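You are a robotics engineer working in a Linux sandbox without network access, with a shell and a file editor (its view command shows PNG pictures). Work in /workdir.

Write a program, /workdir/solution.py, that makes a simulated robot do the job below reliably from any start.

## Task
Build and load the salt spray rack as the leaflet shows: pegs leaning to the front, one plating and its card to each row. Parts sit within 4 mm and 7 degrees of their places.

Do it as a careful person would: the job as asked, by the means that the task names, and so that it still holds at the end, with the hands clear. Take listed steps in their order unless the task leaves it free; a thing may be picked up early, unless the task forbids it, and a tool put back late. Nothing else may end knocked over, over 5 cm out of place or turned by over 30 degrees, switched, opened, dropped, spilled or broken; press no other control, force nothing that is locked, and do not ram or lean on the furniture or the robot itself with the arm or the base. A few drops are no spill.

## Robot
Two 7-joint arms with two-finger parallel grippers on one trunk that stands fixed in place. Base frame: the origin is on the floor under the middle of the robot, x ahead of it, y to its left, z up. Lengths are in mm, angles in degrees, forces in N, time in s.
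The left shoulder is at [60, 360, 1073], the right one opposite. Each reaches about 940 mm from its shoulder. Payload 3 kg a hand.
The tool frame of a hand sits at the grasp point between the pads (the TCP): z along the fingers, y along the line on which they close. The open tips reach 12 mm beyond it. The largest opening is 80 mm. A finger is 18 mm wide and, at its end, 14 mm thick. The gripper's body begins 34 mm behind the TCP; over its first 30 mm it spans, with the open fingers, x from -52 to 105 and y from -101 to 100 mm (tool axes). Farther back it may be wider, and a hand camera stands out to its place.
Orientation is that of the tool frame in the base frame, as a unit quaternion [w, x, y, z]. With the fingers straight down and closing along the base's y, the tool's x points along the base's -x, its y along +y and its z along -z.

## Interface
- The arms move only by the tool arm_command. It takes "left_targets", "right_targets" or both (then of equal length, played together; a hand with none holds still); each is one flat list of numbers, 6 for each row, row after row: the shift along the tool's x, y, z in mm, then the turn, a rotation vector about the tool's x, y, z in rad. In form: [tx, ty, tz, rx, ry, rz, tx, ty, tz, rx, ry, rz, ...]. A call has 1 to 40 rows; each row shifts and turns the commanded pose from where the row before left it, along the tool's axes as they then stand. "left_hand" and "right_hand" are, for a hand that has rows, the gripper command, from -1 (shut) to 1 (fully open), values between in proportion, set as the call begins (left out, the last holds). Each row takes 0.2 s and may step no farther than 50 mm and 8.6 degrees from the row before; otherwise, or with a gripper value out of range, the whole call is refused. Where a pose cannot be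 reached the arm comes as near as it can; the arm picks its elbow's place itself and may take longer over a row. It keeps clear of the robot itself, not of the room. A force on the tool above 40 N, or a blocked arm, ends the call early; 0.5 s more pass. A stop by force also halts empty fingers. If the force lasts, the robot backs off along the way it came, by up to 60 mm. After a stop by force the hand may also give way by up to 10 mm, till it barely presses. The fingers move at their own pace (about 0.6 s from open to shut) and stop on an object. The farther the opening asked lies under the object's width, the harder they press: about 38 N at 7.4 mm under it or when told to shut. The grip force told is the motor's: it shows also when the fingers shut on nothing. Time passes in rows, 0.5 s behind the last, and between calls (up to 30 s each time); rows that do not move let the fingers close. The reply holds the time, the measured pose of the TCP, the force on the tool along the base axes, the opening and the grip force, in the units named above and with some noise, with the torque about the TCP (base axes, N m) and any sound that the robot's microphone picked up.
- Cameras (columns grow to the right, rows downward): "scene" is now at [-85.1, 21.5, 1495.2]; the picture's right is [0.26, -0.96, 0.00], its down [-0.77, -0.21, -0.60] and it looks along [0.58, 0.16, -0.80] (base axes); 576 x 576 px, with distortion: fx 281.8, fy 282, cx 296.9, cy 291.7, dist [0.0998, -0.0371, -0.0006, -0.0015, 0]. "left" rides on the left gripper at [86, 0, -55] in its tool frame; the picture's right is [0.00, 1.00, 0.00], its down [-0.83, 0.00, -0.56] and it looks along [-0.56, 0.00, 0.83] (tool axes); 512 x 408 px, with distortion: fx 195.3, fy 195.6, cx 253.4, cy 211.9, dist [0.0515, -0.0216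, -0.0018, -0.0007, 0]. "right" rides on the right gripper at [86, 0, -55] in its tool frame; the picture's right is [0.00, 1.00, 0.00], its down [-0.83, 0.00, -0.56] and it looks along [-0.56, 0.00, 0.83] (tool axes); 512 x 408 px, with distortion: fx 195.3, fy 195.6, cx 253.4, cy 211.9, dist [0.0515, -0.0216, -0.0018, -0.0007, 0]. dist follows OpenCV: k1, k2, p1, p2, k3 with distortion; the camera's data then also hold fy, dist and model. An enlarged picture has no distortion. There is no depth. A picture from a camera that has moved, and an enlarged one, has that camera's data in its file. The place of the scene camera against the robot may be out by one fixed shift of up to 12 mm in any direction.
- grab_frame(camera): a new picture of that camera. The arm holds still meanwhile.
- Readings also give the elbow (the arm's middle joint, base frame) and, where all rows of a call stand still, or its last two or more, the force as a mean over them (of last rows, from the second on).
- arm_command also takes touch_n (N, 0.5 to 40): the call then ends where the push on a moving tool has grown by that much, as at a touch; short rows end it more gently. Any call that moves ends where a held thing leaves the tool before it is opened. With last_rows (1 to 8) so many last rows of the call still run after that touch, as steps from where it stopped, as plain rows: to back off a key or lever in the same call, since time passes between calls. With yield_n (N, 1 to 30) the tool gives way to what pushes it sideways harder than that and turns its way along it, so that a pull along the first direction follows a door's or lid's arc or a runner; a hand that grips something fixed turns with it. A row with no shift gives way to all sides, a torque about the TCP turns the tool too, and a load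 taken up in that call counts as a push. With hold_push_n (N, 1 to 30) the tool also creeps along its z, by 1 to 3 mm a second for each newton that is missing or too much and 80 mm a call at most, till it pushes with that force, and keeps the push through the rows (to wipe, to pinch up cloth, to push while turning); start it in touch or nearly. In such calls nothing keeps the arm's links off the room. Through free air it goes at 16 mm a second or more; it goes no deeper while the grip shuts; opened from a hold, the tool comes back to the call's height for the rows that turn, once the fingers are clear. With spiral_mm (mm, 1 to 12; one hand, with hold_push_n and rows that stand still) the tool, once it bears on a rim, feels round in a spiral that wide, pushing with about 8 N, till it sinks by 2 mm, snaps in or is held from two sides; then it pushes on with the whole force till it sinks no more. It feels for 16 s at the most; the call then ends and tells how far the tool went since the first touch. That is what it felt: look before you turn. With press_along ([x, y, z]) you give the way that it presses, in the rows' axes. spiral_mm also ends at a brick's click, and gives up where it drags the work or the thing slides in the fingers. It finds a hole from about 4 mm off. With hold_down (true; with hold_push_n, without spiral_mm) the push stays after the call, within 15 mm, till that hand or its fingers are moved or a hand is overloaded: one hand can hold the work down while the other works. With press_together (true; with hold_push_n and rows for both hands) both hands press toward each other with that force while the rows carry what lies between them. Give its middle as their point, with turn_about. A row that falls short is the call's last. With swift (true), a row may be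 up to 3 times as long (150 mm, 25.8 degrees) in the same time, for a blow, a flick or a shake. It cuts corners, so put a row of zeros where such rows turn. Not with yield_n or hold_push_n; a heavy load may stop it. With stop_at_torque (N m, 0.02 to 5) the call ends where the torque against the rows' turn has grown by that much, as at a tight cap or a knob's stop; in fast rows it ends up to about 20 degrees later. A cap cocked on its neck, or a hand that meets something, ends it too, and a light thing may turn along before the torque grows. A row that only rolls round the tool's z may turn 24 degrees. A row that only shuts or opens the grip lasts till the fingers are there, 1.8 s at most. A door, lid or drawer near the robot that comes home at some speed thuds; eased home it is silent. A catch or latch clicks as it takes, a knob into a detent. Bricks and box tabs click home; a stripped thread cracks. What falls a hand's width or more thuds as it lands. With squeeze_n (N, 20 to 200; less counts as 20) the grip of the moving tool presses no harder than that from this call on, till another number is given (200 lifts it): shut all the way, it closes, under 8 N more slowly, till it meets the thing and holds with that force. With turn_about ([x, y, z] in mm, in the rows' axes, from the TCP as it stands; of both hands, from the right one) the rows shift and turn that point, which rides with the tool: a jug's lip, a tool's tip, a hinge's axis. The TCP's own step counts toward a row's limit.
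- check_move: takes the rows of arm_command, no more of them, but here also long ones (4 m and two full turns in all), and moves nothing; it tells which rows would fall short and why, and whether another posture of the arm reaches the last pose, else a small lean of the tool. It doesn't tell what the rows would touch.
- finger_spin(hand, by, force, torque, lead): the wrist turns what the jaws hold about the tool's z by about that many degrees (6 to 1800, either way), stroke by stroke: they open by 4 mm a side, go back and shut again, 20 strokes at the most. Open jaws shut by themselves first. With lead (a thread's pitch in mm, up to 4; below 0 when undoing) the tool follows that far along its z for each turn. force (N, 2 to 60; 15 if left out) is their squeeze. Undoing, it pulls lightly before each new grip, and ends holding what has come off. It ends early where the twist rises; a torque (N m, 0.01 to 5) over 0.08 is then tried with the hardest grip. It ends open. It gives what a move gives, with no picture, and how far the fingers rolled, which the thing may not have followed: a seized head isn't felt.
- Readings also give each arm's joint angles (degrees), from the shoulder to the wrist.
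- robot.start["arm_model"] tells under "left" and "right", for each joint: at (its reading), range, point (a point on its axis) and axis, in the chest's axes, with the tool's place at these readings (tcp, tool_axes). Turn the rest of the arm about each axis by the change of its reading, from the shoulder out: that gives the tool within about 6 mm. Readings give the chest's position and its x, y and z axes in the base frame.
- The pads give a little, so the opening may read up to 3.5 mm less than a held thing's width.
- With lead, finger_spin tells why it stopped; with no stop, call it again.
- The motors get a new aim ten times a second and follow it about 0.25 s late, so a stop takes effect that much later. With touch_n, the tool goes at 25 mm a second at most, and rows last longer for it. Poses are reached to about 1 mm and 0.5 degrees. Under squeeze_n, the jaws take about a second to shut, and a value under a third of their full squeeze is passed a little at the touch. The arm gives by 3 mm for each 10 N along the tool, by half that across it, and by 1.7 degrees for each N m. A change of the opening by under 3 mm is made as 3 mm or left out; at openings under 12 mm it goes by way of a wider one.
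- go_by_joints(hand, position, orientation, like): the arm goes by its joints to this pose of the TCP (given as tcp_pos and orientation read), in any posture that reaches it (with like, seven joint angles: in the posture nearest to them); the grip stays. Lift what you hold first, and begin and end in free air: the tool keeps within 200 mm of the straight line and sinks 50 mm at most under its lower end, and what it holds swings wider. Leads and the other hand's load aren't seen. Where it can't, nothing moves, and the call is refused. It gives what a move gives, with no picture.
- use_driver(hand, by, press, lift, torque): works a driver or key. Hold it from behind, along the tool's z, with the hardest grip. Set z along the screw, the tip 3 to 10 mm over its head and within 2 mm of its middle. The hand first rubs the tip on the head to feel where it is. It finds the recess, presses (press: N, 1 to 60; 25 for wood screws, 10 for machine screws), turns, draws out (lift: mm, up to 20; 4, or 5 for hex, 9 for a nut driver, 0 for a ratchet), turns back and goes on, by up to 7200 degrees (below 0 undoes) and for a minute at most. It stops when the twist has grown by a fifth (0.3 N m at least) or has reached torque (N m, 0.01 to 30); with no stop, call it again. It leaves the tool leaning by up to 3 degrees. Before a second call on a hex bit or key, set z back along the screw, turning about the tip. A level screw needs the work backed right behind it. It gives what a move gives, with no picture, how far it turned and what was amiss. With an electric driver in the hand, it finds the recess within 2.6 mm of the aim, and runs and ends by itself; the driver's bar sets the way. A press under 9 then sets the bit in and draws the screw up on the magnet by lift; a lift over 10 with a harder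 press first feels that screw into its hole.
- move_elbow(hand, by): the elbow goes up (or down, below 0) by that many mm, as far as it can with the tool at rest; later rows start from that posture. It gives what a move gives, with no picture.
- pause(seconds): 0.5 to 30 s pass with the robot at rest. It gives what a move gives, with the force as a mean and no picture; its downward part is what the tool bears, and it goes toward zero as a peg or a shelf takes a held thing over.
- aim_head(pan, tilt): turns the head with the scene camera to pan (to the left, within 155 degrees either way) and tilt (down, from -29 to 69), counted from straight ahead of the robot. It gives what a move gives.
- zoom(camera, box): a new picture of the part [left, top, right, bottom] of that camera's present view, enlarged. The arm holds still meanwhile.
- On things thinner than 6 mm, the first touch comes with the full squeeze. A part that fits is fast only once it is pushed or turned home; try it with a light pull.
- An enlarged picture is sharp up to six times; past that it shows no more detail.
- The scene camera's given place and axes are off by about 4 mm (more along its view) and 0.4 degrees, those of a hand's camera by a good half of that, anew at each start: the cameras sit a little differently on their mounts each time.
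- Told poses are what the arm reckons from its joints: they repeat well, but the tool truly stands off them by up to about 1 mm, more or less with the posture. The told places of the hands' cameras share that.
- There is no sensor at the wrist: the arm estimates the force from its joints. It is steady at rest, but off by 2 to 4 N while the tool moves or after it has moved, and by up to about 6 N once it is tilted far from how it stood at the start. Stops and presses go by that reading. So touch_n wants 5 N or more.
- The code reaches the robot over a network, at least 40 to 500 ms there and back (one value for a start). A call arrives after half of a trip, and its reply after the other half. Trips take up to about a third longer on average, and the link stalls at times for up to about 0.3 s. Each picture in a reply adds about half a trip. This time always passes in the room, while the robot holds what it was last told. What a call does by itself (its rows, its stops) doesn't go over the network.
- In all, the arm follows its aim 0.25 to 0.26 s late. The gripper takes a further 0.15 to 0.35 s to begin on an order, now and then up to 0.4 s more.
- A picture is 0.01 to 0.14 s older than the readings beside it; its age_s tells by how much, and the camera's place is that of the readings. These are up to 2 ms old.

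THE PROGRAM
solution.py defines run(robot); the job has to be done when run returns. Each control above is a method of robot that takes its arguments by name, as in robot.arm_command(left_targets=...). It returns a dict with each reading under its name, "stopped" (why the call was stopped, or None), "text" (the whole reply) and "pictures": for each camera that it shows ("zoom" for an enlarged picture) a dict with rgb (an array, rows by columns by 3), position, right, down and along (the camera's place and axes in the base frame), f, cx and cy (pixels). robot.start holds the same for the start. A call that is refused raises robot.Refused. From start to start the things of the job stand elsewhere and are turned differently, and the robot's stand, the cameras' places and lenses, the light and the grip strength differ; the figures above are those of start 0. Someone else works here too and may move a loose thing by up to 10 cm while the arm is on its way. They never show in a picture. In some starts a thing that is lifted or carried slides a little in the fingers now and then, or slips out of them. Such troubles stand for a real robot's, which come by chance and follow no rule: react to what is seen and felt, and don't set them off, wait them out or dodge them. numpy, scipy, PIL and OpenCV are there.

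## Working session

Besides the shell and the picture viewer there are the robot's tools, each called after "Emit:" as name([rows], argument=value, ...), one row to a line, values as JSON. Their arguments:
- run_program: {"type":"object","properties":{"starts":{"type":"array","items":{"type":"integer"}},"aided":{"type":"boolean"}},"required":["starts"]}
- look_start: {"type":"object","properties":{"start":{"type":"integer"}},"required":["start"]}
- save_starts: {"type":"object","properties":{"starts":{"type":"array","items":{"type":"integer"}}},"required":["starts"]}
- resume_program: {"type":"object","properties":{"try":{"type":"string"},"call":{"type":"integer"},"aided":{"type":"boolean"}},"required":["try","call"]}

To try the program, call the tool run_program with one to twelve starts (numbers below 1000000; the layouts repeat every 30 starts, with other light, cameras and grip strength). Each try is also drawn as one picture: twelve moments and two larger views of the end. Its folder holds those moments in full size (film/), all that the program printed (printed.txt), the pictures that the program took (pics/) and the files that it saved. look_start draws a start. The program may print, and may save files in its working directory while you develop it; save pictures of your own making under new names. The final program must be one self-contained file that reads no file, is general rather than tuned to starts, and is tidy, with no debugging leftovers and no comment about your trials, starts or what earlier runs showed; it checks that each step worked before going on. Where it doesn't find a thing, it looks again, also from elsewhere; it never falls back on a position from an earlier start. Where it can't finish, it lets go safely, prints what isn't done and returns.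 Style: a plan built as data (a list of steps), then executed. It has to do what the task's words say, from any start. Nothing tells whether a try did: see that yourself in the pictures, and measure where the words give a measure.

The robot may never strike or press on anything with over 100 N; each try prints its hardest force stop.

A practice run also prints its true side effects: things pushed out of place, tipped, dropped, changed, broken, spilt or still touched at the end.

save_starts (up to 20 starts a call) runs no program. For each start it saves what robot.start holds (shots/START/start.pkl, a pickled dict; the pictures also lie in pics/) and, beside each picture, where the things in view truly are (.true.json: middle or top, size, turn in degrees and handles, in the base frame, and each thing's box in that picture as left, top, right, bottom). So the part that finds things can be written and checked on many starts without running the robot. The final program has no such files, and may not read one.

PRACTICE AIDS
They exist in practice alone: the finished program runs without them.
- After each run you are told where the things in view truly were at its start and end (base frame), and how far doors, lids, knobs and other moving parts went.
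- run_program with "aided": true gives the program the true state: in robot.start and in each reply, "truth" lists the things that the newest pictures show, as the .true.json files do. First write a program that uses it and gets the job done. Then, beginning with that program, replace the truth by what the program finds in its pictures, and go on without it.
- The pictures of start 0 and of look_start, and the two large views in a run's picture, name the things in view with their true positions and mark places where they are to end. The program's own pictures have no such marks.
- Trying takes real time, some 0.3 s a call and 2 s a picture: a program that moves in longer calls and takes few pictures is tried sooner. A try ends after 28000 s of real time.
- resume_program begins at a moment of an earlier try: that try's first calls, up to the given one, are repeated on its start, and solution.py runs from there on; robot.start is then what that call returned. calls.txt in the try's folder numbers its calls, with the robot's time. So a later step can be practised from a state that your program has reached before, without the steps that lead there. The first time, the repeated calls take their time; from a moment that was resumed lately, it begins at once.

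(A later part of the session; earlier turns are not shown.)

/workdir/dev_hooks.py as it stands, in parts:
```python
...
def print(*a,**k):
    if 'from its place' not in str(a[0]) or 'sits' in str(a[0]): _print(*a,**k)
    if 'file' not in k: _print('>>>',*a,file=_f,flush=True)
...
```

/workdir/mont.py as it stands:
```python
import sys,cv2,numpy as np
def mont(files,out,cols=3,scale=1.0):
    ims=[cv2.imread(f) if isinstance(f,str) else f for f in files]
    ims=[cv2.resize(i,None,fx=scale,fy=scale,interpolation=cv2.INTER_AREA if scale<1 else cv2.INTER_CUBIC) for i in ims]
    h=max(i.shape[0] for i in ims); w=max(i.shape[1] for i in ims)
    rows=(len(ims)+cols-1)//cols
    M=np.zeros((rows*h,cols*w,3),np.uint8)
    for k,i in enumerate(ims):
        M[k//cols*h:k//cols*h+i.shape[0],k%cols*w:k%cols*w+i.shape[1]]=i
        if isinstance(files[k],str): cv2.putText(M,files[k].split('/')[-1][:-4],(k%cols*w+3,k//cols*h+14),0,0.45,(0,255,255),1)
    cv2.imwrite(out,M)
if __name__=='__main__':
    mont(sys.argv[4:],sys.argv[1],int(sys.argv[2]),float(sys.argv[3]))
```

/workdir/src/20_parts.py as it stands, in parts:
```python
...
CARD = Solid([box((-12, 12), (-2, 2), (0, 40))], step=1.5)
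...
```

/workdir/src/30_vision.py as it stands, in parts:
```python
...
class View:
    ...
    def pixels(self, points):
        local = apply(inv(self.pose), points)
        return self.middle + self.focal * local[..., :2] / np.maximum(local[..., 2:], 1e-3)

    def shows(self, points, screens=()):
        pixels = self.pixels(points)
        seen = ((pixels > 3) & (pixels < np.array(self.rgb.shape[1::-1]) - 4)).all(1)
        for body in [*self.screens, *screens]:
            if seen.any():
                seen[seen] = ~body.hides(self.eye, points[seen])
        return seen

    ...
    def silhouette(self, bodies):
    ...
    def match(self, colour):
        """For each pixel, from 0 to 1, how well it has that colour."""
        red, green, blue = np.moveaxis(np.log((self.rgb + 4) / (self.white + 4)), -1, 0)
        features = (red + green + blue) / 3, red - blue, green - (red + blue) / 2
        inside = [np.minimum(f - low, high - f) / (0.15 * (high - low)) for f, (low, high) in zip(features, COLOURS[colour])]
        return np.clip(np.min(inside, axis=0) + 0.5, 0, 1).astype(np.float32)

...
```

Emit:
run_program(starts=[2,7,11,25], aided=true)

```text
start 2: the program ran to its end; ended at 1188 s after 902 calls; force stops 0; side effects: none; picture: runs/021_start2/film.png
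truly, at the start (base frame, mm): grey rack base middle [500.0, 180.0, 761.0], turned -89.0 degrees; stepped rack end middle [359.0, 280.0, 790.0], turned -7.0 degrees; stepped rack end middle [360.0, 98.0, 790.0], turned 8.0 degrees; peg bar middle [434.0, 422.0, 768.0], turned -1.0 degrees; silver test nut middle [436.0, -49.0, 768.0], turned -91.0 degrees; silver test nut middle [386.0, -48.0, 768.0], turned -91.0 degrees; silver test nut middle [385.0, -144.0, 768.0], turned -91.0 degrees; silver test nut middle [486.0, -50.0, 768.0], turned -91.0 degrees; blue lot card middle [685.0, -165.0, 775.0], turned -71.0 degrees; peg bar middle [577.0, 473.0, 768.0], turned -2.0 degrees; gold test nut middle [485.0, -146.0, 768.0], turned -91.0 degrees; gold test nut middle [435.0, -145.0, 768.0], turned -91.0 degrees; gold test nut middle [535.0, -99.0, 768.0], turned -91.0 degrees; gold test nut middle [485.0, -98.0, 768.0], turned -91.0 degrees; red lot card middle [652.0, -70.0, 775.0], turned -71.0 degrees; peg bar middle [576.0, 557.0, 768.0], turned -171.0 degrees
truly, at the end (base frame, mm): grey rack base middle [500.0, 180.0, 761.0], turned -89.0 degrees; stepped rack end middle [498.0, 285.0, 800.0], turned -89.0 degrees; stepped rack end middle [503.0, 75.0, 800.0], turned -89.0 degrees; peg bar middle [451.0, 180.0, 806.0], turned -89.0 degrees; silver test nut middle [445.0, 218.0, 818.0], turned -89.0 degrees; silver test nut middle [445.0, 256.0, 818.0], turned -89.0 degrees; silver test nut middle [448.0, 142.0, 819.0], turned -89.0 degrees; silver test nut middle [447.0, 181.0, 819.0], turned -89.0 degrees; blue lot card middle [725.0, -172.0, 762.0], turned 65.0 degrees; peg bar middle [501.0, 181.0, 826.0], turned -89.0 degrees; gold test nut middle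 [497.0, 182.0, 839.0], turned -89.0 degrees; gold test nut middle [498.0, 144.0, 839.0], turned -89.0 degrees; gold test nut middle [495.0, 220.0, 839.0], turned -89.0 degrees; gold test nut middle [494.0, 257.0, 838.0], turned -89.0 degrees; red lot card middle [502.0, 104.0, 849.0], turned -88.0 degrees; peg bar middle [551.0, 182.0, 846.0], turned -89.0 degrees
right end: practice drop
left end: practice drop
front bar: practice drop
black nut 3: practice drop
silver nut 1: practice drop
silver nut 2: practice drop
blue card: practice drop
blue card: no such part is in sight
blue card: no such part is in sight
blue card: no such part is in sight
blue card: no such part is in sight
blue card: no such part is in sight
Not done: blue card
real 1382 s

start 7: the program ran to its end; ended at 211 s after 109 calls; force stops 0; side effects: none; picture: runs/021_start7/film.png
truly, at the start (base frame, mm): grey rack base middle [457.0, 260.0, 761.0], turned -91.0 degrees; stepped rack end middle [317.0, 380.0, 790.0], turned 3.0 degrees; stepped rack end middle [311.0, 186.0, 790.0], turned -13.0 degrees; peg bar middle [397.0, 507.0, 768.0], turned 3.0 degrees; silver test nut middle [381.0, 34.0, 768.0], turned -93.0 degrees; silver test nut middle [331.0, 36.0, 768.0], turned -93.0 degrees; silver test nut middle [327.0, -59.0, 768.0], turned -93.0 degrees; silver test nut middle [431.0, 32.0, 768.0], turned -93.0 degrees; blue lot card middle [614.0, -80.0, 775.0], turned -70.0 degrees; peg bar middle [422.0, 577.0, 768.0], turned -1.0 degrees; gold test nut middle [427.0, -64.0, 768.0], turned -93.0 degrees; gold test nut middle [377.0, -62.0, 768.0], turned -93.0 degrees; gold test nut middle [479.0, -18.0, 768.0], turned -93.0 degrees; gold test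 nut middle [429.0, -16.0, 768.0], turned -93.0 degrees; red lot card middle [581.0, 14.0, 775.0], turned -70.0 degrees; peg bar middle [522.0, 634.0, 768.0], turned 1.0 degrees
truly, at the end (base frame, mm): grey rack base middle [457.0, 260.0, 761.0], turned -91.0 degrees; stepped rack end middle [273.0, 381.0, 759.0], turned 111.0 degrees; stepped rack end middle [455.0, 156.0, 800.0], turned -91.0 degrees; peg bar middle [395.0, 507.0, 768.0], turned 19.0 degrees; silver test nut middle [381.0, 34.0, 768.0], turned -93.0 degrees; silver test nut middle [331.0, 36.0, 768.0], turned -93.0 degrees; silver test nut middle [327.0, -59.0, 768.0], turned -93.0 degrees; silver test nut middle [431.0, 32.0, 768.0], turned -93.0 degrees; blue lot card middle [614.0, -80.0, 775.0], turned -70.0 degrees; peg bar middle [422.0, 579.0, 768.0], turned -1.0 degrees; gold test nut middle [427.0, -64.0, 768.0], turned -93.0 degrees; gold test nut middle [377.0, -62.0, 768.0], turned -93.0 degrees; gold test nut middle [479.0, -18.0, 768.0], turned -93.0 degrees; gold test nut middle [429.0, -16.0, 768.0], turned -93.0 degrees; red lot card middle [581.0, 14.0, 775.0], turned -70.0 degrees; peg bar middle [522.0, 634.0, 768.0], turned 1.0 degrees
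left end: practice drop
left end: there is no free place on the bench
left end: there is no free place on the bench
left end: there is no free place on the bench
left end: there is no free place on the bench
left end: there is no free place on the bench
left end: there is no free place on the bench
Not done: left end, front bar, middle bar, back bar, black nut 1, black nut 2, black nut 3, black nut 4, gold nut 1, gold nut 2, gold nut 3, gold nut 4, silver nut 1, silver nut 2, silver nut 3, silver nut 4, green card, red card, blue card
real 273 s

start 11: the program ran to its end; ended at 592 s after 336 calls; force stops 0; side effects: none; picture: runs/021_start11/film.png
truly, at the start (base frame, mm): grey rack base middle [600.0, 169.0, 761.0], turned -86.0 degrees; stepped rack end middle [446.0, 294.0, 790.0], turned 8.0 degrees; stepped rack end middle [447.0, 96.0, 790.0], turned 7.0 degrees; peg bar middle [549.0, 416.0, 768.0], turned -1.0 degrees; silver test nut middle [532.0, -52.0, 768.0], turned -89.0 degrees; silver test nut middle [482.0, -54.0, 768.0], turned -89.0 degrees; silver test nut middle [484.0, -150.0, 768.0], turned -89.0 degrees; silver test nut middle [582.0, -51.0, 768.0], turned -89.0 degrees; blue lot card middle [794.0, -178.0, 775.0], turned -59.0 degrees; peg bar middle [557.0, 483.0, 768.0], turned 2.0 degrees; gold test nut middle [584.0, -147.0, 768.0], turned -89.0 degrees; gold test nut middle [534.0, -148.0, 768.0], turned -89.0 degrees; gold test nut middle [633.0, -98.0, 768.0], turned -89.0 degrees; gold test nut middle [583.0, -99.0, 768.0], turned -89.0 degrees; red lot card middle [744.0, -92.0, 775.0], turned -59.0 degrees; peg bar middle [529.0, 560.0, 768.0], turned -175.0 degrees
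truly, at the end (base frame, mm): grey rack base middle [600.0, 169.0, 761.0], turned -86.0 degrees; stepped rack end middle [446.0, 127.0, 759.0], turned -79.0 degrees; stepped rack end middle [607.0, 65.0, 800.0], turned -86.0 degrees; peg bar middle [549.0, 416.0, 768.0], turned -1.0 degrees; silver test nut middle [532.0, -52.0, 768.0], turned -89.0 degrees; silver test nut middle [482.0, -54.0, 768.0], turned -89.0 degrees; silver test nut middle [484.0, -150.0, 768.0], turned -89.0 degrees; silver test nut middle [582.0, -51.0, 768.0], turned -89.0 degrees; blue lot card middle [794.0, -178.0, 775.0], turned -59.0 degrees; peg bar middle [557.0, 483.0, 768.0], turned 2.0 degrees; gold test nut middle [584.0, -147.0, 768.0], turned -89.0 degrees; gold test nut middle [534.0, -148.0, 768.0], turned -89.0 degrees; gold test nut middle [633.0, -98.0, 768.0], turned -89.0 degrees; gold test nut middle [583.0, -99.0, 768.0], turned -89.0 degrees; red lot card middle [744.0, -92.0, 775.0], turned -59.0 degrees; peg bar middle [529.0, 560.0, 768.0], turned -175.0 degrees
right end: practice drop
right end: the part slipped out of the fingers
left end: the part is not where it was seen
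left end: no grasp has room and reach
left end: no grasp has room and reach
left end: no grasp has room and reach
left end: no grasp has room and reach
left end: no grasp has room and reach
left end: no grasp has room and reach
left end: no grasp has room and reach
left end: no grasp has room and reach
left end: no grasp has room and reach
left end: no grasp has room and reach
left end: no grasp has room and reach
left end: no grasp has room and reach
left end: no grasp has room and reach
Not done: left end, front bar, middle bar, back bar, black nut 1, black nut 2, black nut 3, black nut 4, gold nut 1, gold nut 2, gold nut 3, gold nut 4, silver nut 1, silver nut 2, silver nut 3, silver nut 4, green card, red card, blue card
real 553 s

start 25: the program ran to its end; ended at 1016 s after 654 calls; force stops 0; side effects: none; picture: runs/021_start25/film.png
truly, at the start (base frame, mm): grey rack base middle [443.0, 131.0, 761.0], turned -83.0 degrees; stepped rack end middle [303.0, 257.0, 790.0], turned 3.0 degrees; stepped rack end middle [294.0, 76.0, 790.0], turned -8.0 degrees; peg bar middle [397.0, 365.0, 768.0], turned 1.0 degrees; silver test nut middle [384.0, -90.0, 768.0], turned -94.0 degrees; silver test nut middle [335.0, -86.0, 768.0], turned -94.0 degrees; silver test nut middle [327.0, -182.0, 768.0], turned -94.0 degrees; silver test nut middle [434.0, -93.0, 768.0], turned -94.0 degrees; blue lot card middle [575.0, -199.0, 775.0], turned -122.0 degrees; peg bar middle [392.0, 416.0, 768.0], turned 0.0 degrees; gold test nut middle [427.0, -189.0, 768.0], turned -94.0 degrees; gold test nut middle [377.0, -185.0, 768.0], turned -94.0 degrees; gold test nut middle [481.0, -145.0, 768.0], turned -94.0 degrees; gold test nut middle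 [431.0, -141.0, 768.0], turned -94.0 degrees; red lot card middle [628.0, -114.0, 775.0], turned -122.0 degrees; peg bar middle [386.0, 488.0, 768.0], turned -10.0 degrees
truly, at the end (base frame, mm): grey rack base middle [443.0, 131.0, 761.0], turned -83.0 degrees; stepped rack end middle [430.0, 235.0, 800.0], turned -84.0 degrees; stepped rack end middle [435.0, -23.0, 772.0], turned 97.0 degrees; peg bar middle [397.0, 365.0, 768.0], turned 1.0 degrees; silver test nut middle [560.0, -132.0, 795.0], turned -60.0 degrees; silver test nut middle [318.0, 81.0, 758.0], turned 170.0 degrees; silver test nut middle [327.0, -182.0, 768.0], turned -94.0 degrees; silver test nut middle [560.0, -132.0, 765.0], turned -120.0 degrees; blue lot card middle [575.0, -199.0, 775.0], turned -122.0 degrees; peg bar middle [392.0, 416.0, 768.0], turned 0.0 degrees; gold test nut middle [427.0, -189.0, 768.0], turned -94.0 degrees; gold test nut middle [377.0, -185.0, 768.0], turned -94.0 degrees; gold test nut middle [481.0, -145.0, 768.0], turned -94.0 degrees; gold test nut middle [320.0, 18.0, 795.0], turned -120.0 degrees; red lot card middle [628.0, -114.0, 775.0], turned -122.0 degrees; peg bar middle [386.0, 488.0, 768.0], turned -10.0 degrees
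right end: practice drop
right end: the part touched something over its seat
right end: the part touched something over its seat
right end: the part touched something over its seat
right end: the part touched something over its seat
right end: the part touched something over its seat
right end: the part touched something over its seat
right end: practice drop
right end: practice drop
right end: the part slipped out of the fingers
right end: the part cannot be brought into a pose to be put in
right end: practice drop
right end: the part is not where it was seen
right end: no grasp has room and reach
Not done: right end, front bar, middle bar, back bar, black nut 1, black nut 2, black nut 3, black nut 4, gold nut 1, gold nut 2, gold nut 3, gold nut 4, silver nut 1, silver nut 2, silver nut 3, silver nut 4, green card, red card, blue card
real 1144 s
```

```bash
cd /workdir && cat > lg.sh <<'EOF'
#!/bin/bash
# lg.sh run from to : compact log
sed -n "$2,$3p" runs/$1/log.txt | grep -v -E "check_hold|  colour|/grip " | sed -E 's/ q \[[^]]*\]//; s/ err \[[^]]*\]//; s/ F \[[^]]*\]//; s/  +/ /g; s/stopped in row/STOP/; s/; the command.*//' | cut -c1-${4:-170}
EOF
chmod +x lg.sh; n=$(grep -n "left end: practice" runs/021_start7/log.txt | cut -d: -f1); ./lg.sh 021_start7 $((n-3)) $((n+32)); echo; n=$(grep -n "right end: practice" runs/021_start11/log.txt | cut -d: -f1); ./lg.sh 021_start11 $((n-12)) $((n+100))
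```

```text
109s l fetch/take/go 2 [315.8 413.9 864.7] w 17.9 27.2 
 DROP lift
>>> left end: practice drop
112s l raise_elbow [315.7 414.1 864.6] elbow [94.1, 241.0, 1374.8] [59.9, 341.1, 1399.1] 
116s l travel/go/go 14 [299.1 411.9 990.9] w 42.9 0.0 
122s l travel/go/go 20 [420. 518. 926.3] w 79.9 0.1 
 hunt#21 end white ['0.86[272.3 382.5 760.4 56.3 -89.9 -63.7]'] 15.7s
 truth [([273.0, 381.0, 759.0], 155.0, 90)]
 costs []
 to_seat None 0.0s
 costs [ 80.1 85.1 137.7 167.4 1164.2]
 check_move left left hand would fall short: row 2, 3, 4 (row 2: the arm would meet the robot's body; short by 86.0 mm and 21.0 degrees; another posture of the arm reache
144s l travel/go/go 26 [ 327.8 700.3 1129.7] w 79.9 0.0 
 check_move right right hand would fall short: row 6, 7, 8 (row 6: the arm would meet the other arm; short by 138.0 mm and 25.0 degrees; no clear posture reaches the last
 to_take None 11.9s
 costs [5.7 5.7 5.8 7.5 7.5]
 to_take left [ 414.1 507.8 766.6 -176.9 -0.2 -179.9] tilt 0 w 24.0 cramp 0.0 0.5s
147s l travel/go/go 11 [414.1 508.5 831.6] w 79.9 0.1 
 fit#22 sight bar [ 1.8 0.3 0.4 -0.1 0. 0. ] sup 0.85 f 245
152s l take/seize/feel 14 [416.3 507.8 767.1] w 31.4 0.1 
 fit#23 sight bar [ 0.2 -0.1 -0.3 0.1 -0.1 -0. ] sup 0.94 f 184
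155s l take/go/go 2 [415.8 508.6 801.9] w 23.7 28.5 
 costs [114.7 116. 116.3 116.4 116.6]
>>> left end: there is no free place on the bench

122s l travel/go/go 15 [445.1 306.5 865.3] w 80.2 0.0 
 fit#28 sight end [ 0.2 0.8 0. -0.2 0.1 -0.1] sup 0.97 f 335
127s l take/seize/feel 14 [444.1 307.6 803.8] w 24.7 0.1 
 fit#29 sight end [-0.2 0.1 -0.1 0.1 0.2 0.1] sup 1.00 f 282
130s l take/go/go 2 [443.4 308.1 838.2] w 17.9 36.4 
133s l insert/travel/go 5 [443.7 307.6 930.8] w 17.9 36.2 
135s l insert/travel/go 4 [476.8 261.5 931.5] w 42.9 0.0 heard=thud
 DROP carry
>>> right end: practice drop
137s l travel/go/go 4 [ 475.1 263.9 1018.2] w 42.9 0.1 
144s l travel/go/go 20 [ 476.4 259.8 1017.7] w 79.8 0.1 
 hunt#30 end white ['0.95[415.4 273.4 761.3 -86.3 -89.8 86. ]'] 12.4s
 truth [([415.0, 274.0, 759.0], 155.0, 90)]
 hunt#31 card green [] 0.1s
 costs [ 8.1 8.8 9.1 9.8 11.1]
 to_seat left [445.5 109.3 802.8 97.4 -0. 179.8] tilt 0 w 18.0 cramp 0.0 -> [621.4 63.9 813. 3.8 0. 180. ] tilt 0 w 18.0 cramp 0.0 4.8s
162s l travel/go/go 19 [445.8 108.8 867.9] w 79.8 0.1 
 fit#32 sight end [-0.2 1. 0. -0.2 0.2 -0. ] sup 0.97 f 339
168s l take/seize/feel 15 [444.8 109.7 803.4] w 25.1 0.2 
 fit#33 sight end [-0. -0.2 -0.1 0. 0.1 -0. ] sup 1.00 f 280
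172s l take/go/go 2 [445.3 110.4 838.4] w 9.9 0.0 STOP 2 (left hand): the held thing left the tool
>>> right end: the part slipped out of the fingers
176s l travel/go/go 15 [542.7 112.1 964.7] w 9.9 0.0 
186s l travel/go/go 32 [ 331.3 701.5 1128.4] w 79.4 0.0 
188s r raise_elbow [ 330.2 -699.6 1130.4] elbow [-21.0, -377.1, 1389.0] [2.2, -354.0, 1394.0] 
193s r travel/go/go 22 [445.8 95.7 992.9] w 80.2 0.1 
 hunt#34 end white ['0.87[ 416.6 92.3 763.2 150.6 -89.6 -146.7]'] 13.0s
 truth [([415.0, 93.0, 759.0], 126.0, 90)]
 hunt#35 card green [] 0.1s
 costs []
 to_seat None 0.0s
 costs [ 8.5 10.9 10.9 12.4 13. ]
 to_take right [375.4 139.6 769.7 4.1 -45.3 179.7] tilt 45 w 50.0 cramp 0.0 6.7s
212s r travel/go/go 16 [375.3 140.3 835.5] w 80.2 0.0 
 fit#36 sight end [-1.7 1.6 -4.9 0.5 0.1 -0. ] sup 0.96 f 434
217s r take/seize/feel 15 [374.3 140.6 765.8] w 57.0 0.1 
 fit#37 sight end [ 0.1 -0.6 -0.1 -0. 0.1 -0. ] sup 0.97 f 302
221s r take/go/go 2 [374.8 140.5 800.8] w 49.8 37.8 
 costs [10.6 14.4 20.2 25.6 27.2]
 to_bench [ 458.9 46.1 827.4 179.9 45.1 -179.8] tilt 45 w 50.0 cramp 0.0 5.5s
225s r raise_elbow [373.8 140.3 800.4] elbow [222.8, -178.0, 1289.0] [202.1, -166.2, 1294.0] 
235s r travel/go/go 34 [459. 46.2 861.8] w 49.8 37.8 
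239s r move_aside/set_down/feel 16 [458.8 46.3 827.9] w 49.8 38.0 STOP 14 (right hand): the force on the tool changed by as much as was asked
242s r release/go/go 3 [458. 45.8 877. ] w 55.9 0.1 
244s r park/new/unwind 6 [ 458.9 46.4 1110.9] w 55.9 0.1 
251s r unwind [ 330.1 -699.9 1129.9] elbow [-0.1, -97.9, 1258.9] [29.9, -329.9, 1397.0] 
257s r travel/go/go 22 [393.8 96.7 962.4] w 55.9 0.1 
258s r travel/go/go 2 [398.5 96.3 966.3] w 55.9 0.1 
262s r park/new/unwind 4 [ 399.3 96.4 1109.2] w 79.8 0.0 
266s r unwind [ 329.6 -700. 1129.8] elbow [62.0, -187.0, 1350.1] [28.9, -330.0, 1396.8] 
271s l travel/go/go 19 [464.8 184. 949.5] w 79.4 0.1 
 hunt#42 end white ['0.97[ 465.6 95.4 790.6 -179.7 0.2 0.1]'] 13.8s
 truth [([466.0, 96.0, 790.0], -180.0, 0)]
 hunt#43 card green [] 0.2s
 costs [5. 5.7 6.1 6.8 6.8]
 to_seat left [465.6 80.4 803.7 90.3 0.1 179.8] tilt 0 w 18.0 cramp 0.0 -> [ 621.4 63.9 813. -176.2 0. -180. ] tilt 0 w 18.0 cramp 0.0 6.7s
288s l travel/go/go 5 [465.6 80.8 868.3] w 79.4 0.0 
 fit#44 sight end [-0.5 -0.1 -0.7 -0. 0. 0.1] sup 0.96 f 260
294s l take/seize/feel 15 [465.1 80.6 802.9] w 25.5 0.0 
 fit#45 sight end [ 0.2 0. -0.1 -0.1 0.1 0. ] sup 0.94 f 184
297s l take/go/go 2 [465.2 80.3 837.7] w 17.9 40.1 
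299s l raise_elbow [465.1 80.4 838.1] elbow [238.1, 334.1, 1346.1] [224.0, 310.7, 1350.9] 
303s l travel/go/go 14 [621.2 63.7 862.9] w 17.9 40.3 
 fit#50 aim base [ 0.9 1.4 -0.4 -0. 0. -0.2] sup 0.85 f 184
306s l see_through/insert/feel 7 [622.4 65. 832.8] w 17.9 40.4 
 fit#55 aim base [ 0.1 -0.3 -0.4 0. 0.1 0.1] sup 0.95 f 184
310s l see_through/insert/feel 9 [622.4 65.1 813.3] w 17.9 40.3 
313s l release/go/go 3 [622.2 65. 862. ] w 23.9 0.1 
 fit#56 measure base [ 0. -0.1 -0.3 0. 0. 0. ] sup 0.87 f 184
 fit#57 measure end [-0.3 0.1 0.2 -0.1 -0.1 0.1] sup 0.90 f 184
>>> right end: 0.4 mm and 0.2 degrees from its place
 costs []
 to_seat None 0.0s
 costs [31.9 36.2 38.2 39.7 88.1]
 to_take left [384.7 323.5 765.5 179.7 -0. 179.8] tilt 0 w 50.0 cramp 0.3 0.4s
318s l travel/go/go 12 [385.3 323.6 830.4] w 23.9 0.1 
 fit#58 sight end [ 0.2 0.7 -2.6 -0.2 -0.2 0.1] sup 0.96 f 361
```

```bash
cd /workdir && n=$(grep -n "right end: 0.4 mm" runs/021_start11/log.txt | cut -d: -f1); ./lg.sh 021_start11 $((n+7)) $((n+45)) 260; python3 mont.py /tmp/m.png 2 0.7 runs/021_start7/f021.jpg runs/021_start11/f034.jpg $(ls runs/021_start11/f06[0-9].jpg | head -2)
```

```text
 fit#58 sight end [ 0.2 0.7 -2.6 -0.2 -0.2 0.1] sup 0.96 f 361
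324s l take/seize/feel 15 [385.5 324.3 763.5] w 57.0 0.1 
 fit#59 sight end [ 0.2 -0.1 -0.2 -0.1 0.1 -0.1] sup 0.93 f 293
328s l take/go/go 2 [385.3 324.1 798.4] w 49.8 38.2 
 costs [14.8 15.7 15.7 16.4 20.2]
 to_bench [ 496.6 135.9 764.1 -0.1 0.1 -179.9] tilt 0 w 50.0 cramp 0.0 6.7s
340s l travel/go/go 28 [497.4 137.2 798.7] w 49.8 38.2 
344s l move_aside/set_down/feel 16 [496. 136. 768.2] w 49.8 38.0 STOP 13 (left hand): the force on the tool changed by as much as was asked
347s l release/go/go 3 [495.7 135.9 817.6] w 55.9 0.1 
348s l raise_elbow [495.7 135.9 817.4] elbow [256.9, 363.0, 1333.0] [249.2, 342.9, 1339.0] 
351s l travel/go/go 6 [538.3 186.8 969.8] w 55.9 0.0 
356s l travel/go/go 8 [562.4 284.7 919.5] w 79.8 0.0 
 hunt#64 end white ['0.88[465.9 186.2 759.6 40.2 -89.8 140. ]'] 14.3s
 truth [([467.0, 187.0, 759.0], -79.0, 90)]
 hunt#65 card green [] 0.2s
 costs []
 to_seat None 0.0s
 costs [ 30.2 31. 33.7 35.2 160.5]
 to_take left [497.1 136.3 763.6 0.1 0.1 179.9] tilt 0 w 50.0 cramp 0.2 6.3s
374s l travel/go/go 8 [496. 135.8 828.9] w 79.8 0.1 
 fit#66 sight end [-0.4 -0.2 -0.5 -0. 0.2 0. ] sup 0.92 f 359
380s l take/seize/feel 15 [496.5 136.4 763.3] w 56.6 0.1 
 fit#67 sight end [-0.1 0.1 -0.2 0.1 -0.1 -0.1] sup 0.92 f 291
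383s l take/go/go 2 [496.5 136.6 798.2] w 49.8 38.9 
```

View /tmp/m.png

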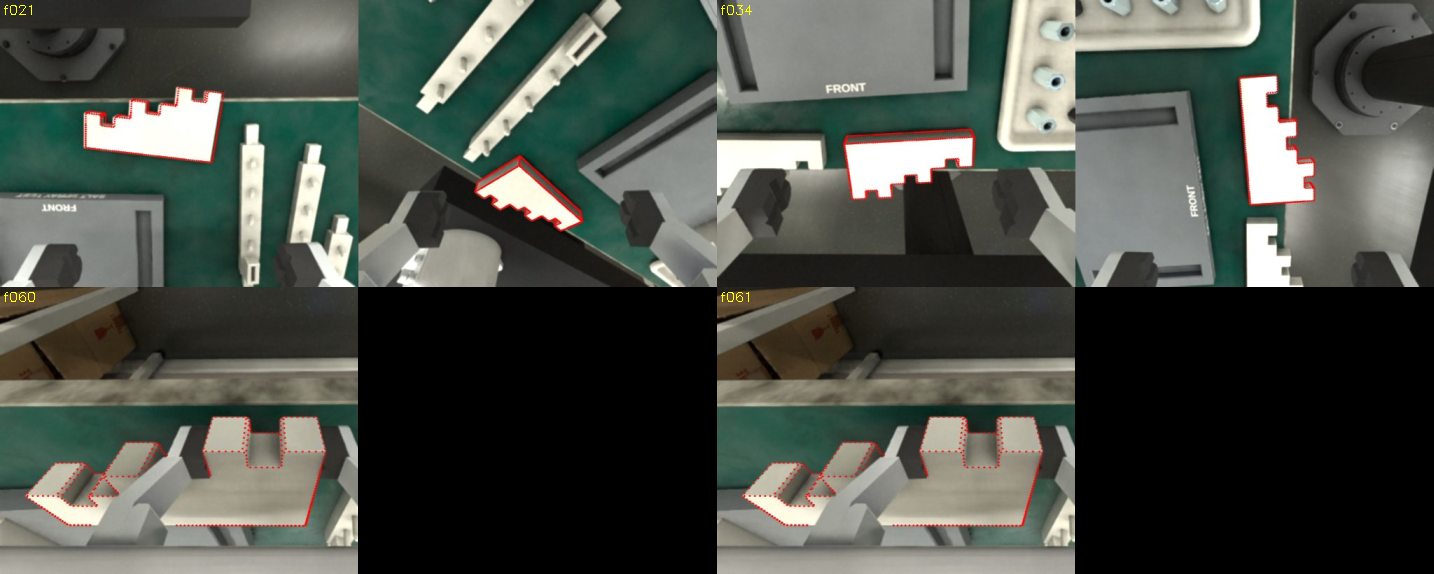

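```bash
cd /workdir && n=$(grep -n "right end: practice" runs/021_start25/log.txt | head -1| cut -d: -f1); ./lg.sh 021_start25 $((n-3)) 2000 190 | grep -E "hunt|truth|to_|>>>|set_down/feel|DROP|check_move|insert/feel" | grep -v "to_seat None" | head -75
```

```text
 DROP carry
>>> right end: practice drop
 hunt#12 end white ['0.94A[ 436.9 -10.7 782.4 -174.5 89.9 -107. ]'] 13.9s
 truth [([437.0, -11.0, 781.0], 102.0, 90)]
 to_seat right [ 303.2 273. 802.9 -87. 0.1 -179.9] tilt 0 w 18.0 cramp 0.0 -> [ 470. 28.9 813. -173.5 0. -180. ] tilt 0 w 18.0 cramp 0.3 9.3s
148s r see_through/insert/feel 8 [468.6 29. 843.7] w 18.0 17.6 STOP 8 (right hand): the force on the tool changed by as much as was asked
>>> right end: the part touched something over its seat
163s r see_through/insert/feel 7 [469. 27.6 843.6] w 18.0 17.2 STOP 7 (right hand): the force on the tool changed by as much as was asked
>>> right end: the part touched something over its seat
173s r see_through/insert/feel 8 [469.1 28.3 843.9] w 18.0 17.0 STOP 8 (right hand): the force on the tool changed by as much as was asked
>>> right end: the part touched something over its seat
 to_bench [ 318.9 92.4 803.6 -90. 0.1 -179.9] tilt 0 w 18.0 cramp 0.0 3.3s
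184s r recover/set_down/feel 16 [319. 92.9 803.7] w 18.0 17.7 STOP 14 (right hand): the force on the tool changed by as much as was asked
 hunt#36 end white ['0.92[319.5 78.3 790.3 0.3 -0.1 0. ]'] 15.4s
 truth [([319.0, 78.0, 790.0], 0.0, 0)]
 to_seat right [ 319.3 111.3 820.3 -89.7 0. -179.9] tilt 0 w 18.0 cramp 0.0 -> [ 487.1 29.6 830. -173.7 0. -180. ] tilt 0 w 18.0 cramp 0.0 5.8s
224s r see_through/insert/feel 7 [487.9 30.5 860.9] w 18.0 16.8 STOP 7 (right hand): the force on the tool changed by as much as was asked
>>> right end: the part touched something over its seat
238s r see_through/insert/feel 8 [487.7 30.5 860.8] w 18.0 16.6 STOP 8 (right hand): the force on the tool changed by as much as was asked
>>> right end: the part touched something over its seat
249s r see_through/insert/feel 8 [487.5 30.6 860.7] w 18.0 16.9 STOP 8 (right hand): the force on the tool changed by as much as was asked
>>> right end: the part touched something over its seat
 to_bench [ 345.7 317.9 820.8 0.1 -0.1 -180. ] tilt 0 w 18.0 cramp 0.0 3.5s
261s r empty_hand/set_down/feel 16 [345.4 317.2 820.8] w 18.0 16.3 STOP 15 (right hand): the force on the tool changed by as much as was asked
 hunt#62 end white ['0.93[378.9 317.5 790.1 89.9 -0. -0.1]'] 9.6s
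 truth [([379.0, 317.0, 790.0], 90.0, 0)]
 to_seat left [363.9 317.5 803.1 179.9 -14.9 180. ] tilt 15 w 18.0 cramp 0.0 -> [446.3 235.8 813. 6.4 -15. 180. ] tilt 15 w 18.0 cramp 0.0 3.8s
306s l see_through/insert/feel 6 [447.1 237.6 834.2] w 18.0 17.9 
309s l see_through/insert/feel 9 [446.2 236.8 814.3] w 18.0 18.1 STOP 9 (left hand): the force on the tool changed by as much as was asked
>>> left end: 0.5 mm and 0.2 degrees from its place
 to_take left [ 494.9 -20.3 786.3 112.4 -0. -179.9] tilt 0 w 50.0 cramp 6.1 0.4s
 DROP lift
>>> right end: practice drop
 hunt#85 end white ['0.81A[435.2 -22.4 771.8 97.5 64.8 169.2]'] 9.9s
 truth [([435.0, -23.0, 772.0], 97.0, 113)]
 to_take None 0.1s
 to_take right [336.5 -85.5 780. -97. 0. 180. ] tilt 0 w 17.0 cramp 0.0 5.1s
 to_bench [ 318.9 47.7 777.2 -90. -0.1 -180. ] tilt 0 w 17.0 cramp 0.0 2.1s
379s r move_aside/set_down/feel 16 [319.3 47.5 777. ] w 16.8 18.1 STOP 14 (right hand): the force on the tool changed by as much as was asked
 hunt#92 nut silver ['0.74[319.8 47.6 765.8 -29.7 0. -0. ]'] 5.2s
 truth [([320.0, 48.0, 765.0], -90.0, 0)]
 to_take None 0.1s
 to_take right [434.3 -93. 780.1 -92.7 -0. 179.9] tilt 0 w 17.0 cramp 0.0 3.5s
 DROP lift
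>>> right end: practice drop
 hunt#105 nut silver ['0.90[429.9 -93.5 768.6 -92.9 0. 0. ]'] 5.7s
 truth [([430.0, -93.0, 768.0], -95.0, 0)]
 to_take None 0.1s
 to_take right [ 483.8 -96.5 779.1 -94. -0. -179.9] tilt 0 w 17.0 cramp 0.0 3.7s
 to_bench [319. 108. 778.1 -90. -0. 180. ] tilt 0 w 17.0 cramp 0.0 2.4s
444s r move_aside/set_down/feel 16 [318.6 107.8 777.7] w 16.8 16.7 STOP 13 (right hand): the force on the tool changed by as much as was asked
 hunt#112 nut black ['0.73[319. 106.9 766. 148.9 0. -0.1]'] 5.4s
 to_take None 0.1s
 to_take right [ 429.9 -93.5 780.6 -32.9 0. -180. ] tilt 0 w 17.0 cramp 0.3 3.6s
 to_bench [ 558.9 -131.9 777.9 -60. 0.2 -180. ] tilt 0 w 17.0 cramp 0.2 3.1s
481s r move_aside/set_down/feel 16 [ 560.2 -131.5 777.9] w 16.8 15.8 STOP 15 (right hand): the force on the tool changed by as much as was asked
 hunt#120 nut silver ['0.59[ 559.4 -132.2 765.8 119.9 -0.1 -0.1]'] 4.0s
 truth [([560.0, -132.0, 765.0], -120.0, 0)]
 to_take None 0.1s
 to_take right [ 385. -89.7 780. -93.9 0. -180. ] tilt 0 w 17.0 cramp 0.0 3.1s
 to_bench [ 558.9 -131.9 776.9 -60. -0.2 180. ] tilt 0 w 17.0 cramp 0.8 3.1s
515s r move_aside/set_down/feel 16 [ 560. -131.4 806.6] w 16.8 18.7 STOP 5 (right hand): the force on the tool changed by as much as was asked
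 hunt#128 nut silver ['0.71A[ 560. -132.2 795.4 60.3 -0.2 -0.2]', '0.39[ 585.7 -133.5 766.5 161.3 -0.1 -0. ]'] 5.5s
 truth [([560.0, -132.0, 795.0], -60.0, 0), ([560.0, -132.0, 765.0], -120.0, 0)]
 to_take None 0.1s
 to_take right [ 319.8 47.6 777.8 -149.7 -0.1 180. ] tilt 0 w 17.0 cramp 0.0 3.3s
>>> right end: the part slipped out of the fingers
 hunt#132 nut silver ['0.67[317.8 80.3 760.4 170. 0. 90. ]', '0.50A[316. 79.4 781.1 170.6 8.4 89.8]'] 5.8s
 truth [([318.0, 81.0, 758.0], 170.0, 90), ([560.0, -132.0, 765.0], -120.0, 0)]
 to_take None 0.1s
 to_take right [ 330.1 -133.2 779.8 -23.7 -0. -180. ] tilt 0 w 17.0 cramp 0.5 3.9s
 to_bench [319.4 17.2 777.6 -60. 0. 180. ] tilt 0 w 17.0 cramp 0.0 3.6s
578s r move_aside/set_down/feel 16 [319.8 17.6 777.1] w 16.8 19.1 STOP 14 (right hand): the force on the tool changed by as much as was asked
 hunt#139 nut black ['0.73[319.7 17.8 766.1 60.2 -0.1 0. ]'] 5.7s
 hunt#140 nut silver [] 2.0s
```

```bash
cd /workdir && ./lg.sh 021_start2 1 3000 190 | grep -E "hunt|truth|to_take|to_bench|>>>|set_down/feel|DROP|check_move" | grep -v -E "from its place|\[\] " | head -50
```

```text
 DROP carry
>>> right end: practice drop
 hunt#9 end white ['0.93A[445.5 80.6 812.8 -52.7 -0.2 -0.1]'] 13.2s
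 truth [([445.0, 81.0, 812.0], -53.0, 0)]
 DROP carry
>>> left end: practice drop
 hunt#30 end white ['0.95A[453.7 245.5 781.8 -28.3 89.8 16.6]'] 15.1s
 truth [([454.0, 245.0, 781.0], 108.0, 90)]
 to_take left [513.8 256.3 788.8 135.2 -29.8 179.9] tilt 30 w 50.0 cramp 1.7 6.3s
 to_bench [ 419.7 596.1 825.6 179.9 60.1 -180. ] tilt 60 w 50.0 cramp 0.0 5.3s
189s l move_aside/set_down/feel 17 [419.7 596.3 825.6] w 49.8 26.3 STOP 15 (left hand): the force on the tool changed by as much as was asked
 hunt#37 end white ['0.96[427.1 545.5 790.4 0.1 -0.1 -0.1]'] 16.3s
 truth [([427.0, 545.0, 790.0], 0.0, 0)]
 DROP lift
>>> front bar: practice drop
 hunt#54 bar white ['0.95[435.4 421.3 768.9 -0.1 0. 0. ]'] 8.5s
 truth [([435.0, 421.0, 768.0], 0.0, 0)]
 DROP lift
>>> black nut 3: practice drop
 hunt#134 nut black ['0.79[ 393.1 -108.8 767.3 93.3 -0. -0.1]'] 5.9s
 DROP lift
>>> silver nut 1: practice drop
 hunt#224 nut silver ['0.87[443.5 -59.6 768.7 -86.3 0. -0. ]', '0.85[386.8 -48.5 767.3 -29.6 -0.1 0. ]'] 9.0s
 truth [([443.0, -60.0, 768.0], -88.0, 0), ([386.0, -49.0, 768.0], -91.0, 0)]
 DROP lift
>>> silver nut 2: practice drop
 hunt#243 nut silver ['0.87[ 432.9 -53.4 768.5 -149.6 -0. 0. ]'] 5.6s
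 truth [([433.0, -53.0, 768.0], -89.0, 0)]
 DROP lift
>>> blue card: practice drop
 hunt#316 card blue ['0.58A[ 715.3 -171.7 778.5 -14.3 30.9 -84.6]'] 2.2s
 truth [([725.0, -172.0, 762.0], 65.0, 90)]
 hunt#317 card blue ['0.44[ 722.2 612.7 774.6 -116.1 -0. -0. ]'] 6.2s
 truth [([725.0, -172.0, 762.0], 65.0, 90)]
 truth [([725.0, -172.0, 762.0], 65.0, 90)]
 truth [([725.0, -172.0, 762.0], 65.0, 90)]
 hunt#320 card blue ['0.43A[ 715.6 -167.4 774.6 -25.1 10.8 -90.4]'] 1.5s
 truth [([725.0, -172.0, 762.0], 65.0, 90)]
 hunt#321 card blue ['0.44[721.5 612.5 774.9 55.7 0. 0. ]'] 4.5s
 truth [([725.0, -172.0, 762.0], 65.0, 90)]
 hunt#322 card blue ['0.48[552.5 618.2 774.8 -17.8 0. 0. ]'] 6.3s
 truth [([725.0, -172.0, 762.0], 65.0, 90)]
>>> blue card: no such part is in sight
 truth [([725.0, -172.0, 762.0], 65.0, 90)]
 hunt#324 card blue ['0.41[549.3 836.8 775.1 45.5 0. 0. ]'] 4.7s
 truth [([725.0, -172.0, 762.0], 65.0, 90)]
 truth [([725.0, -172.0, 762.0], 65.0, 90)]
 truth [([725.0, -172.0, 762.0], 65.0, 90)]
 hunt#327 card blue ['0.57[ 713.4 -160.3 774.3 -134.9 0. 0. ]'] 1.6s
 truth [([725.0, -172.0, 762.0], 65.0, 90)]
```

```bash
cd /workdir && cat > hl.py <<'EOF'
# loads a hunt dump
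import pickle,glob,sys
__name__='x'
exec(''.join(open(f).read() for f in sorted(glob.glob('src/*.py'))))
np.set_printoptions(precision=2,suppress=True,linewidth=200)
def _fix(o):
    if isinstance(o,dict) and '_class' in o:
        c=globals()[o['_class']]; x=c.__new__(c); x.__dict__.update({k:_fix(v) for k,v in o.items() if k!='_class'})
        if c is View: x.rgb=x.rgb.astype(np.float32)
        return x
    if isinstance(o,(list,tuple)): return type(o)(_fix(v) for v in o)
    return o
def load(p):
    class U(pickle.Unpickler):
        def persistent_load(s,k): return globals()[k]
    return _fix(U(open(p,'rb')).load())
EOF
cat > t7.py <<'EOF'
exec(open('hl.py').read())
rows=[]
for p in ['021_start25/h092','021_start25/h120','021_start25/h132','021_start2/h224','021_start2/h316']:
    views,area,kind,colour,count,known,tr=load(f'runs/{p}.pkl'); row=[]
    for v in views:
        c=np.rint(v.pixels(np.array(tr[0][0],float))).astype(int)
        cut=lambda im: cv2.resize(cv2.getRectSubPix(np.ascontiguousarray(im,np.float32),(90,90),tuple(map(float,c))),(270,270),interpolation=cv2.INTER_NEAREST)
        row+=[cut(v.rgb[...,::-1]),cut(np.dstack([v.match(colour)*255]*3))]
    rows.append(np.hstack(row))
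cv2.imwrite('/tmp/m.png',np.vstack(rows).clip(0,255).astype(np.uint8))
EOF
python3 t7.py
```

```text
(no output)
```

View /tmp/m.png

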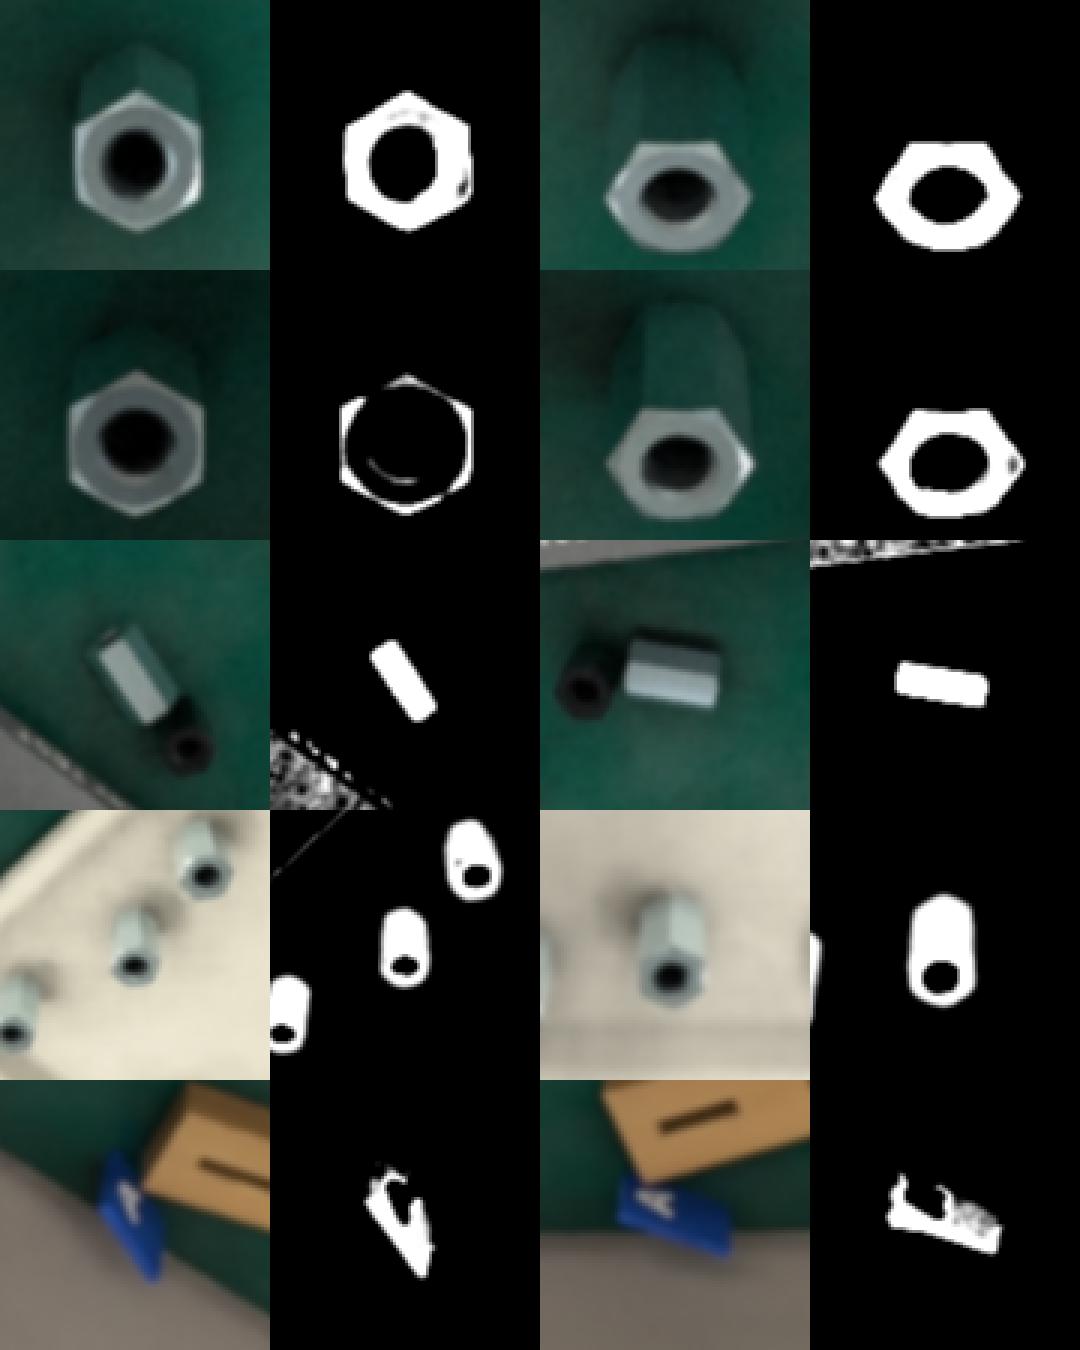

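```bash
cd /workdir && grep -E "detect|hunt#[0-9] |hunt#1[0-9] " runs/021_start11/log.txt | cut -c1-150 | head -32; grep -h -E "hunt#[0-9] " runs/016*/log.txt | cut -c1-150; cat > t7.py <<'EOF'
exec(open('hl.py').read())
import re
ims=[]
for p in sorted(glob.glob('runs/021_start11/h0[01]*.pkl')):
    views,area,kind,colour,count,known,tr=load(p)
    if colour!='green': continue
    for v in views:
        P=np.array([[769,-135,780.]])
        if v.shows(P)[0]:
            c=v.pixels(P)[0]
            cut=lambda im: cv2.resize(cv2.getRectSubPix(np.ascontiguousarray(im,np.float32),(80,80),tuple(map(float,c))),(200,200),interpolation=cv2.INTER_NEAREST)
            ims.append(np.vstack([cut(v.rgb[...,::-1]),cut(np.dstack([v.match(colour)*255]*3))])); print(p,v.eye,v.white,v.rgb[int(c[1])+2,int(c[0])+2])
cv2.imwrite('/tmp/m.png',np.hstack(ims[:6]).clip(0,255).astype(np.uint8))
EOF
python3 t7.py
```

```text
  detect base grey 1 ['0.79[604.7 180.1 752.6 -86.5   0.1   0. ]'] 0.4s
  detect base grey 1 ['0.77[599.1 177.4 756.3 -86.4   0.2   0.3]'] 0.3s
  detect leaflet paper 1 ['0.93[721.8 211.8 751.2 -91.3  -0.   -0.1]'] 0.4s
  detect base grey 1 ['0.83[599.4 167.6 749.7 -86.2  -0.1  -0. ]'] 0.2s
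  detect leaflet paper 1 ['0.92[724.4 201.7 750.5 -89.8   0.2  -0.1]'] 0.4s
  detect stand wood 4 ['0.79[ 769.4 -136.3  750.1  -59.2    0.     0.1]'] 0.2s
  detect tray white 4 ['0.73[ 559.  -101.5  750.4    1.5    0.3   -0.1]'] 0.5s
  detect bar white 4 ['0.80[556.8 482.  749.8   1.8   0.    0.1]', '0.78[548.2 414.  750.1  -1.2   0.    0.1]', '0.76[ 528.8  559.2  749.7 -175.1    0
  detect end white 4 ['0.90[446.2 291.9 749.7   8.1  -0.2   0.1]', '0.89[447.6  94.5 749.8   7.4  -0.2   0. ]'] 6.9s
  detect card green 4 [] 0.3s
  detect card red 4 ['0.64[744.2 -93.3 754.8 -61.2  -0.   -0. ]'] 0.4s
  detect card blue 4 ['0.54[ 794.1 -179.1  754.8  -59.7    0.     0. ]'] 0.7s
  detect nut black 4 ['0.79[ 634.7 -147.1  753.    43.2   -0.1    0. ]', '0.79[ 483.1 -103.2  752.9   38.8   -0.1    0. ]', '0.76[ 533.5 -101.9  752.8
  detect nut gold 4 ['0.77[ 534.8 -149.9  753.    38.5   -0.1    0.1]', '0.73[ 584.8 -148.6  753.    40.1   -0.1    0. ]', '0.69[ 583.5 -100.4  753.1 
  detect nut silver 4 ['0.83[483.2 -56.  753.1  31.8  -0.   -0. ]', '0.79[ 485.  -151.4  753.   -17.7    0.     0. ]', '0.73[532.9 -54.3 753.1  33.8  
  hunt#16 card green ['0.50A[ 765.3 -134.6  791.4  -61.8   -0.2    1.7]'] 0.9s
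  hunt#17 card red ['0.64[743.7 -91.3 775.6 -57.6   0.   -0. ]'] 2.2s
  hunt#19 card green [] 0.2s
  hunt#5 bar white ['0.88[394.4 513.5 765.8 177.    0.2  -0.2]'] 9.8s
  hunt#4 bar white ['0.95[ 444.9  518.3  766.2 -174.6    0.     0. ]', '0.91[423.5 467.3 764.5   0.    0.1  -0.1]'] 11.4s
  hunt#4 bar white ['0.95[417.7 529.1 768.4  -2.7   0.1  -0.1]', '0.93[395.3 600.6 768.6  12.2   0.1   0.1]'] 11.4s
runs/021_start11/h016.pkl [ 547.6    -9.91 1139.62] [95.54 99.19 97.64] [66.38 98.56 51.97]
runs/021_start11/h016.pkl [ 693.23 -157.8  1138.81] [95.54 99.19 97.64] [ 91.   107.62  79.31]
runs/021_start11/h019.pkl [ 479.11  255.75 1097.75] [115.93 118.63 114.86] [100.44  96.75  54.31]
```

View /tmp/m.png

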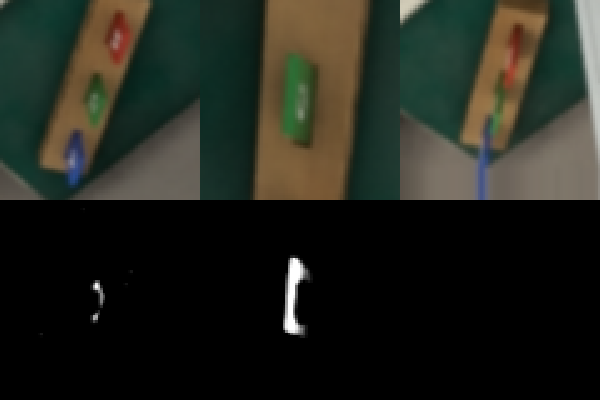

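```bash
cd /workdir && cat > t8.py <<'EOF'
exec(open('hl.py').read())
import collections
F=collections.defaultdict(list); fp=[]
for p in sorted(glob.glob('runs/0[12]*/h*.pkl')):
    try: views,area,kind,colour,count,known,tr=load(p)
    except Exception as e: continue
    for v in views:
        r,g,b=np.moveaxis(np.log((v.rgb+4)/(v.white+4)),-1,0); f=np.dstack([(r+g+b)/3,r-b,g-(r+b)/2])
        for k in known:
            if k.solid is CARD and v.shows(k.corners,[o for o in known if o is not k]).mean()>.6:
                m=ndimage.binary_erosion(v.silhouette([k]),iterations=2)
                if m.sum()>40:
                    x=f[m]; sat=np.hypot(x[:,1],1.5*x[:,2]); x=x[sat>np.percentile(sat,35)]
                    F[k.colour].append(np.median(x,0))
        m=v.match('bench')>.9
        if m.mean()>.1: F['bench'].append(np.percentile(f[ndimage.binary_erosion(ndimage.binary_closing(m,iterations=6),iterations=4)],99,axis=0))
for c,x in F.items():
    x=np.array(x); print(c,len(x)); print(np.percentile(x,[0,5,50,95,100],axis=0).T)
EOF
python3 t8.py
```

```text
bench 228
[[-0.95 -0.7  -0.57 -0.48 -0.45]
 [-0.41 -0.37 -0.31 -0.25 -0.21]
 [ 0.54  0.62  0.76  0.82  0.85]]
blue 8
[[-0.73 -0.71 -0.45 -0.32 -0.32]
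 [-1.22 -1.22 -0.75  0.17  0.53]
 [-0.18 -0.18 -0.08 -0.01  0.01]]
green 19
[[-0.83 -0.8  -0.47 -0.28 -0.26]
 [-0.21 -0.12 -0.05  0.01  0.07]
 [ 0.4   0.41  0.51  0.73  0.78]]
red 15
[[-1.1  -0.9  -0.36 -0.17 -0.17]
 [ 0.74  0.77  0.94  1.45  1.46]
 [-0.46 -0.43 -0.35 -0.26 -0.25]]
```

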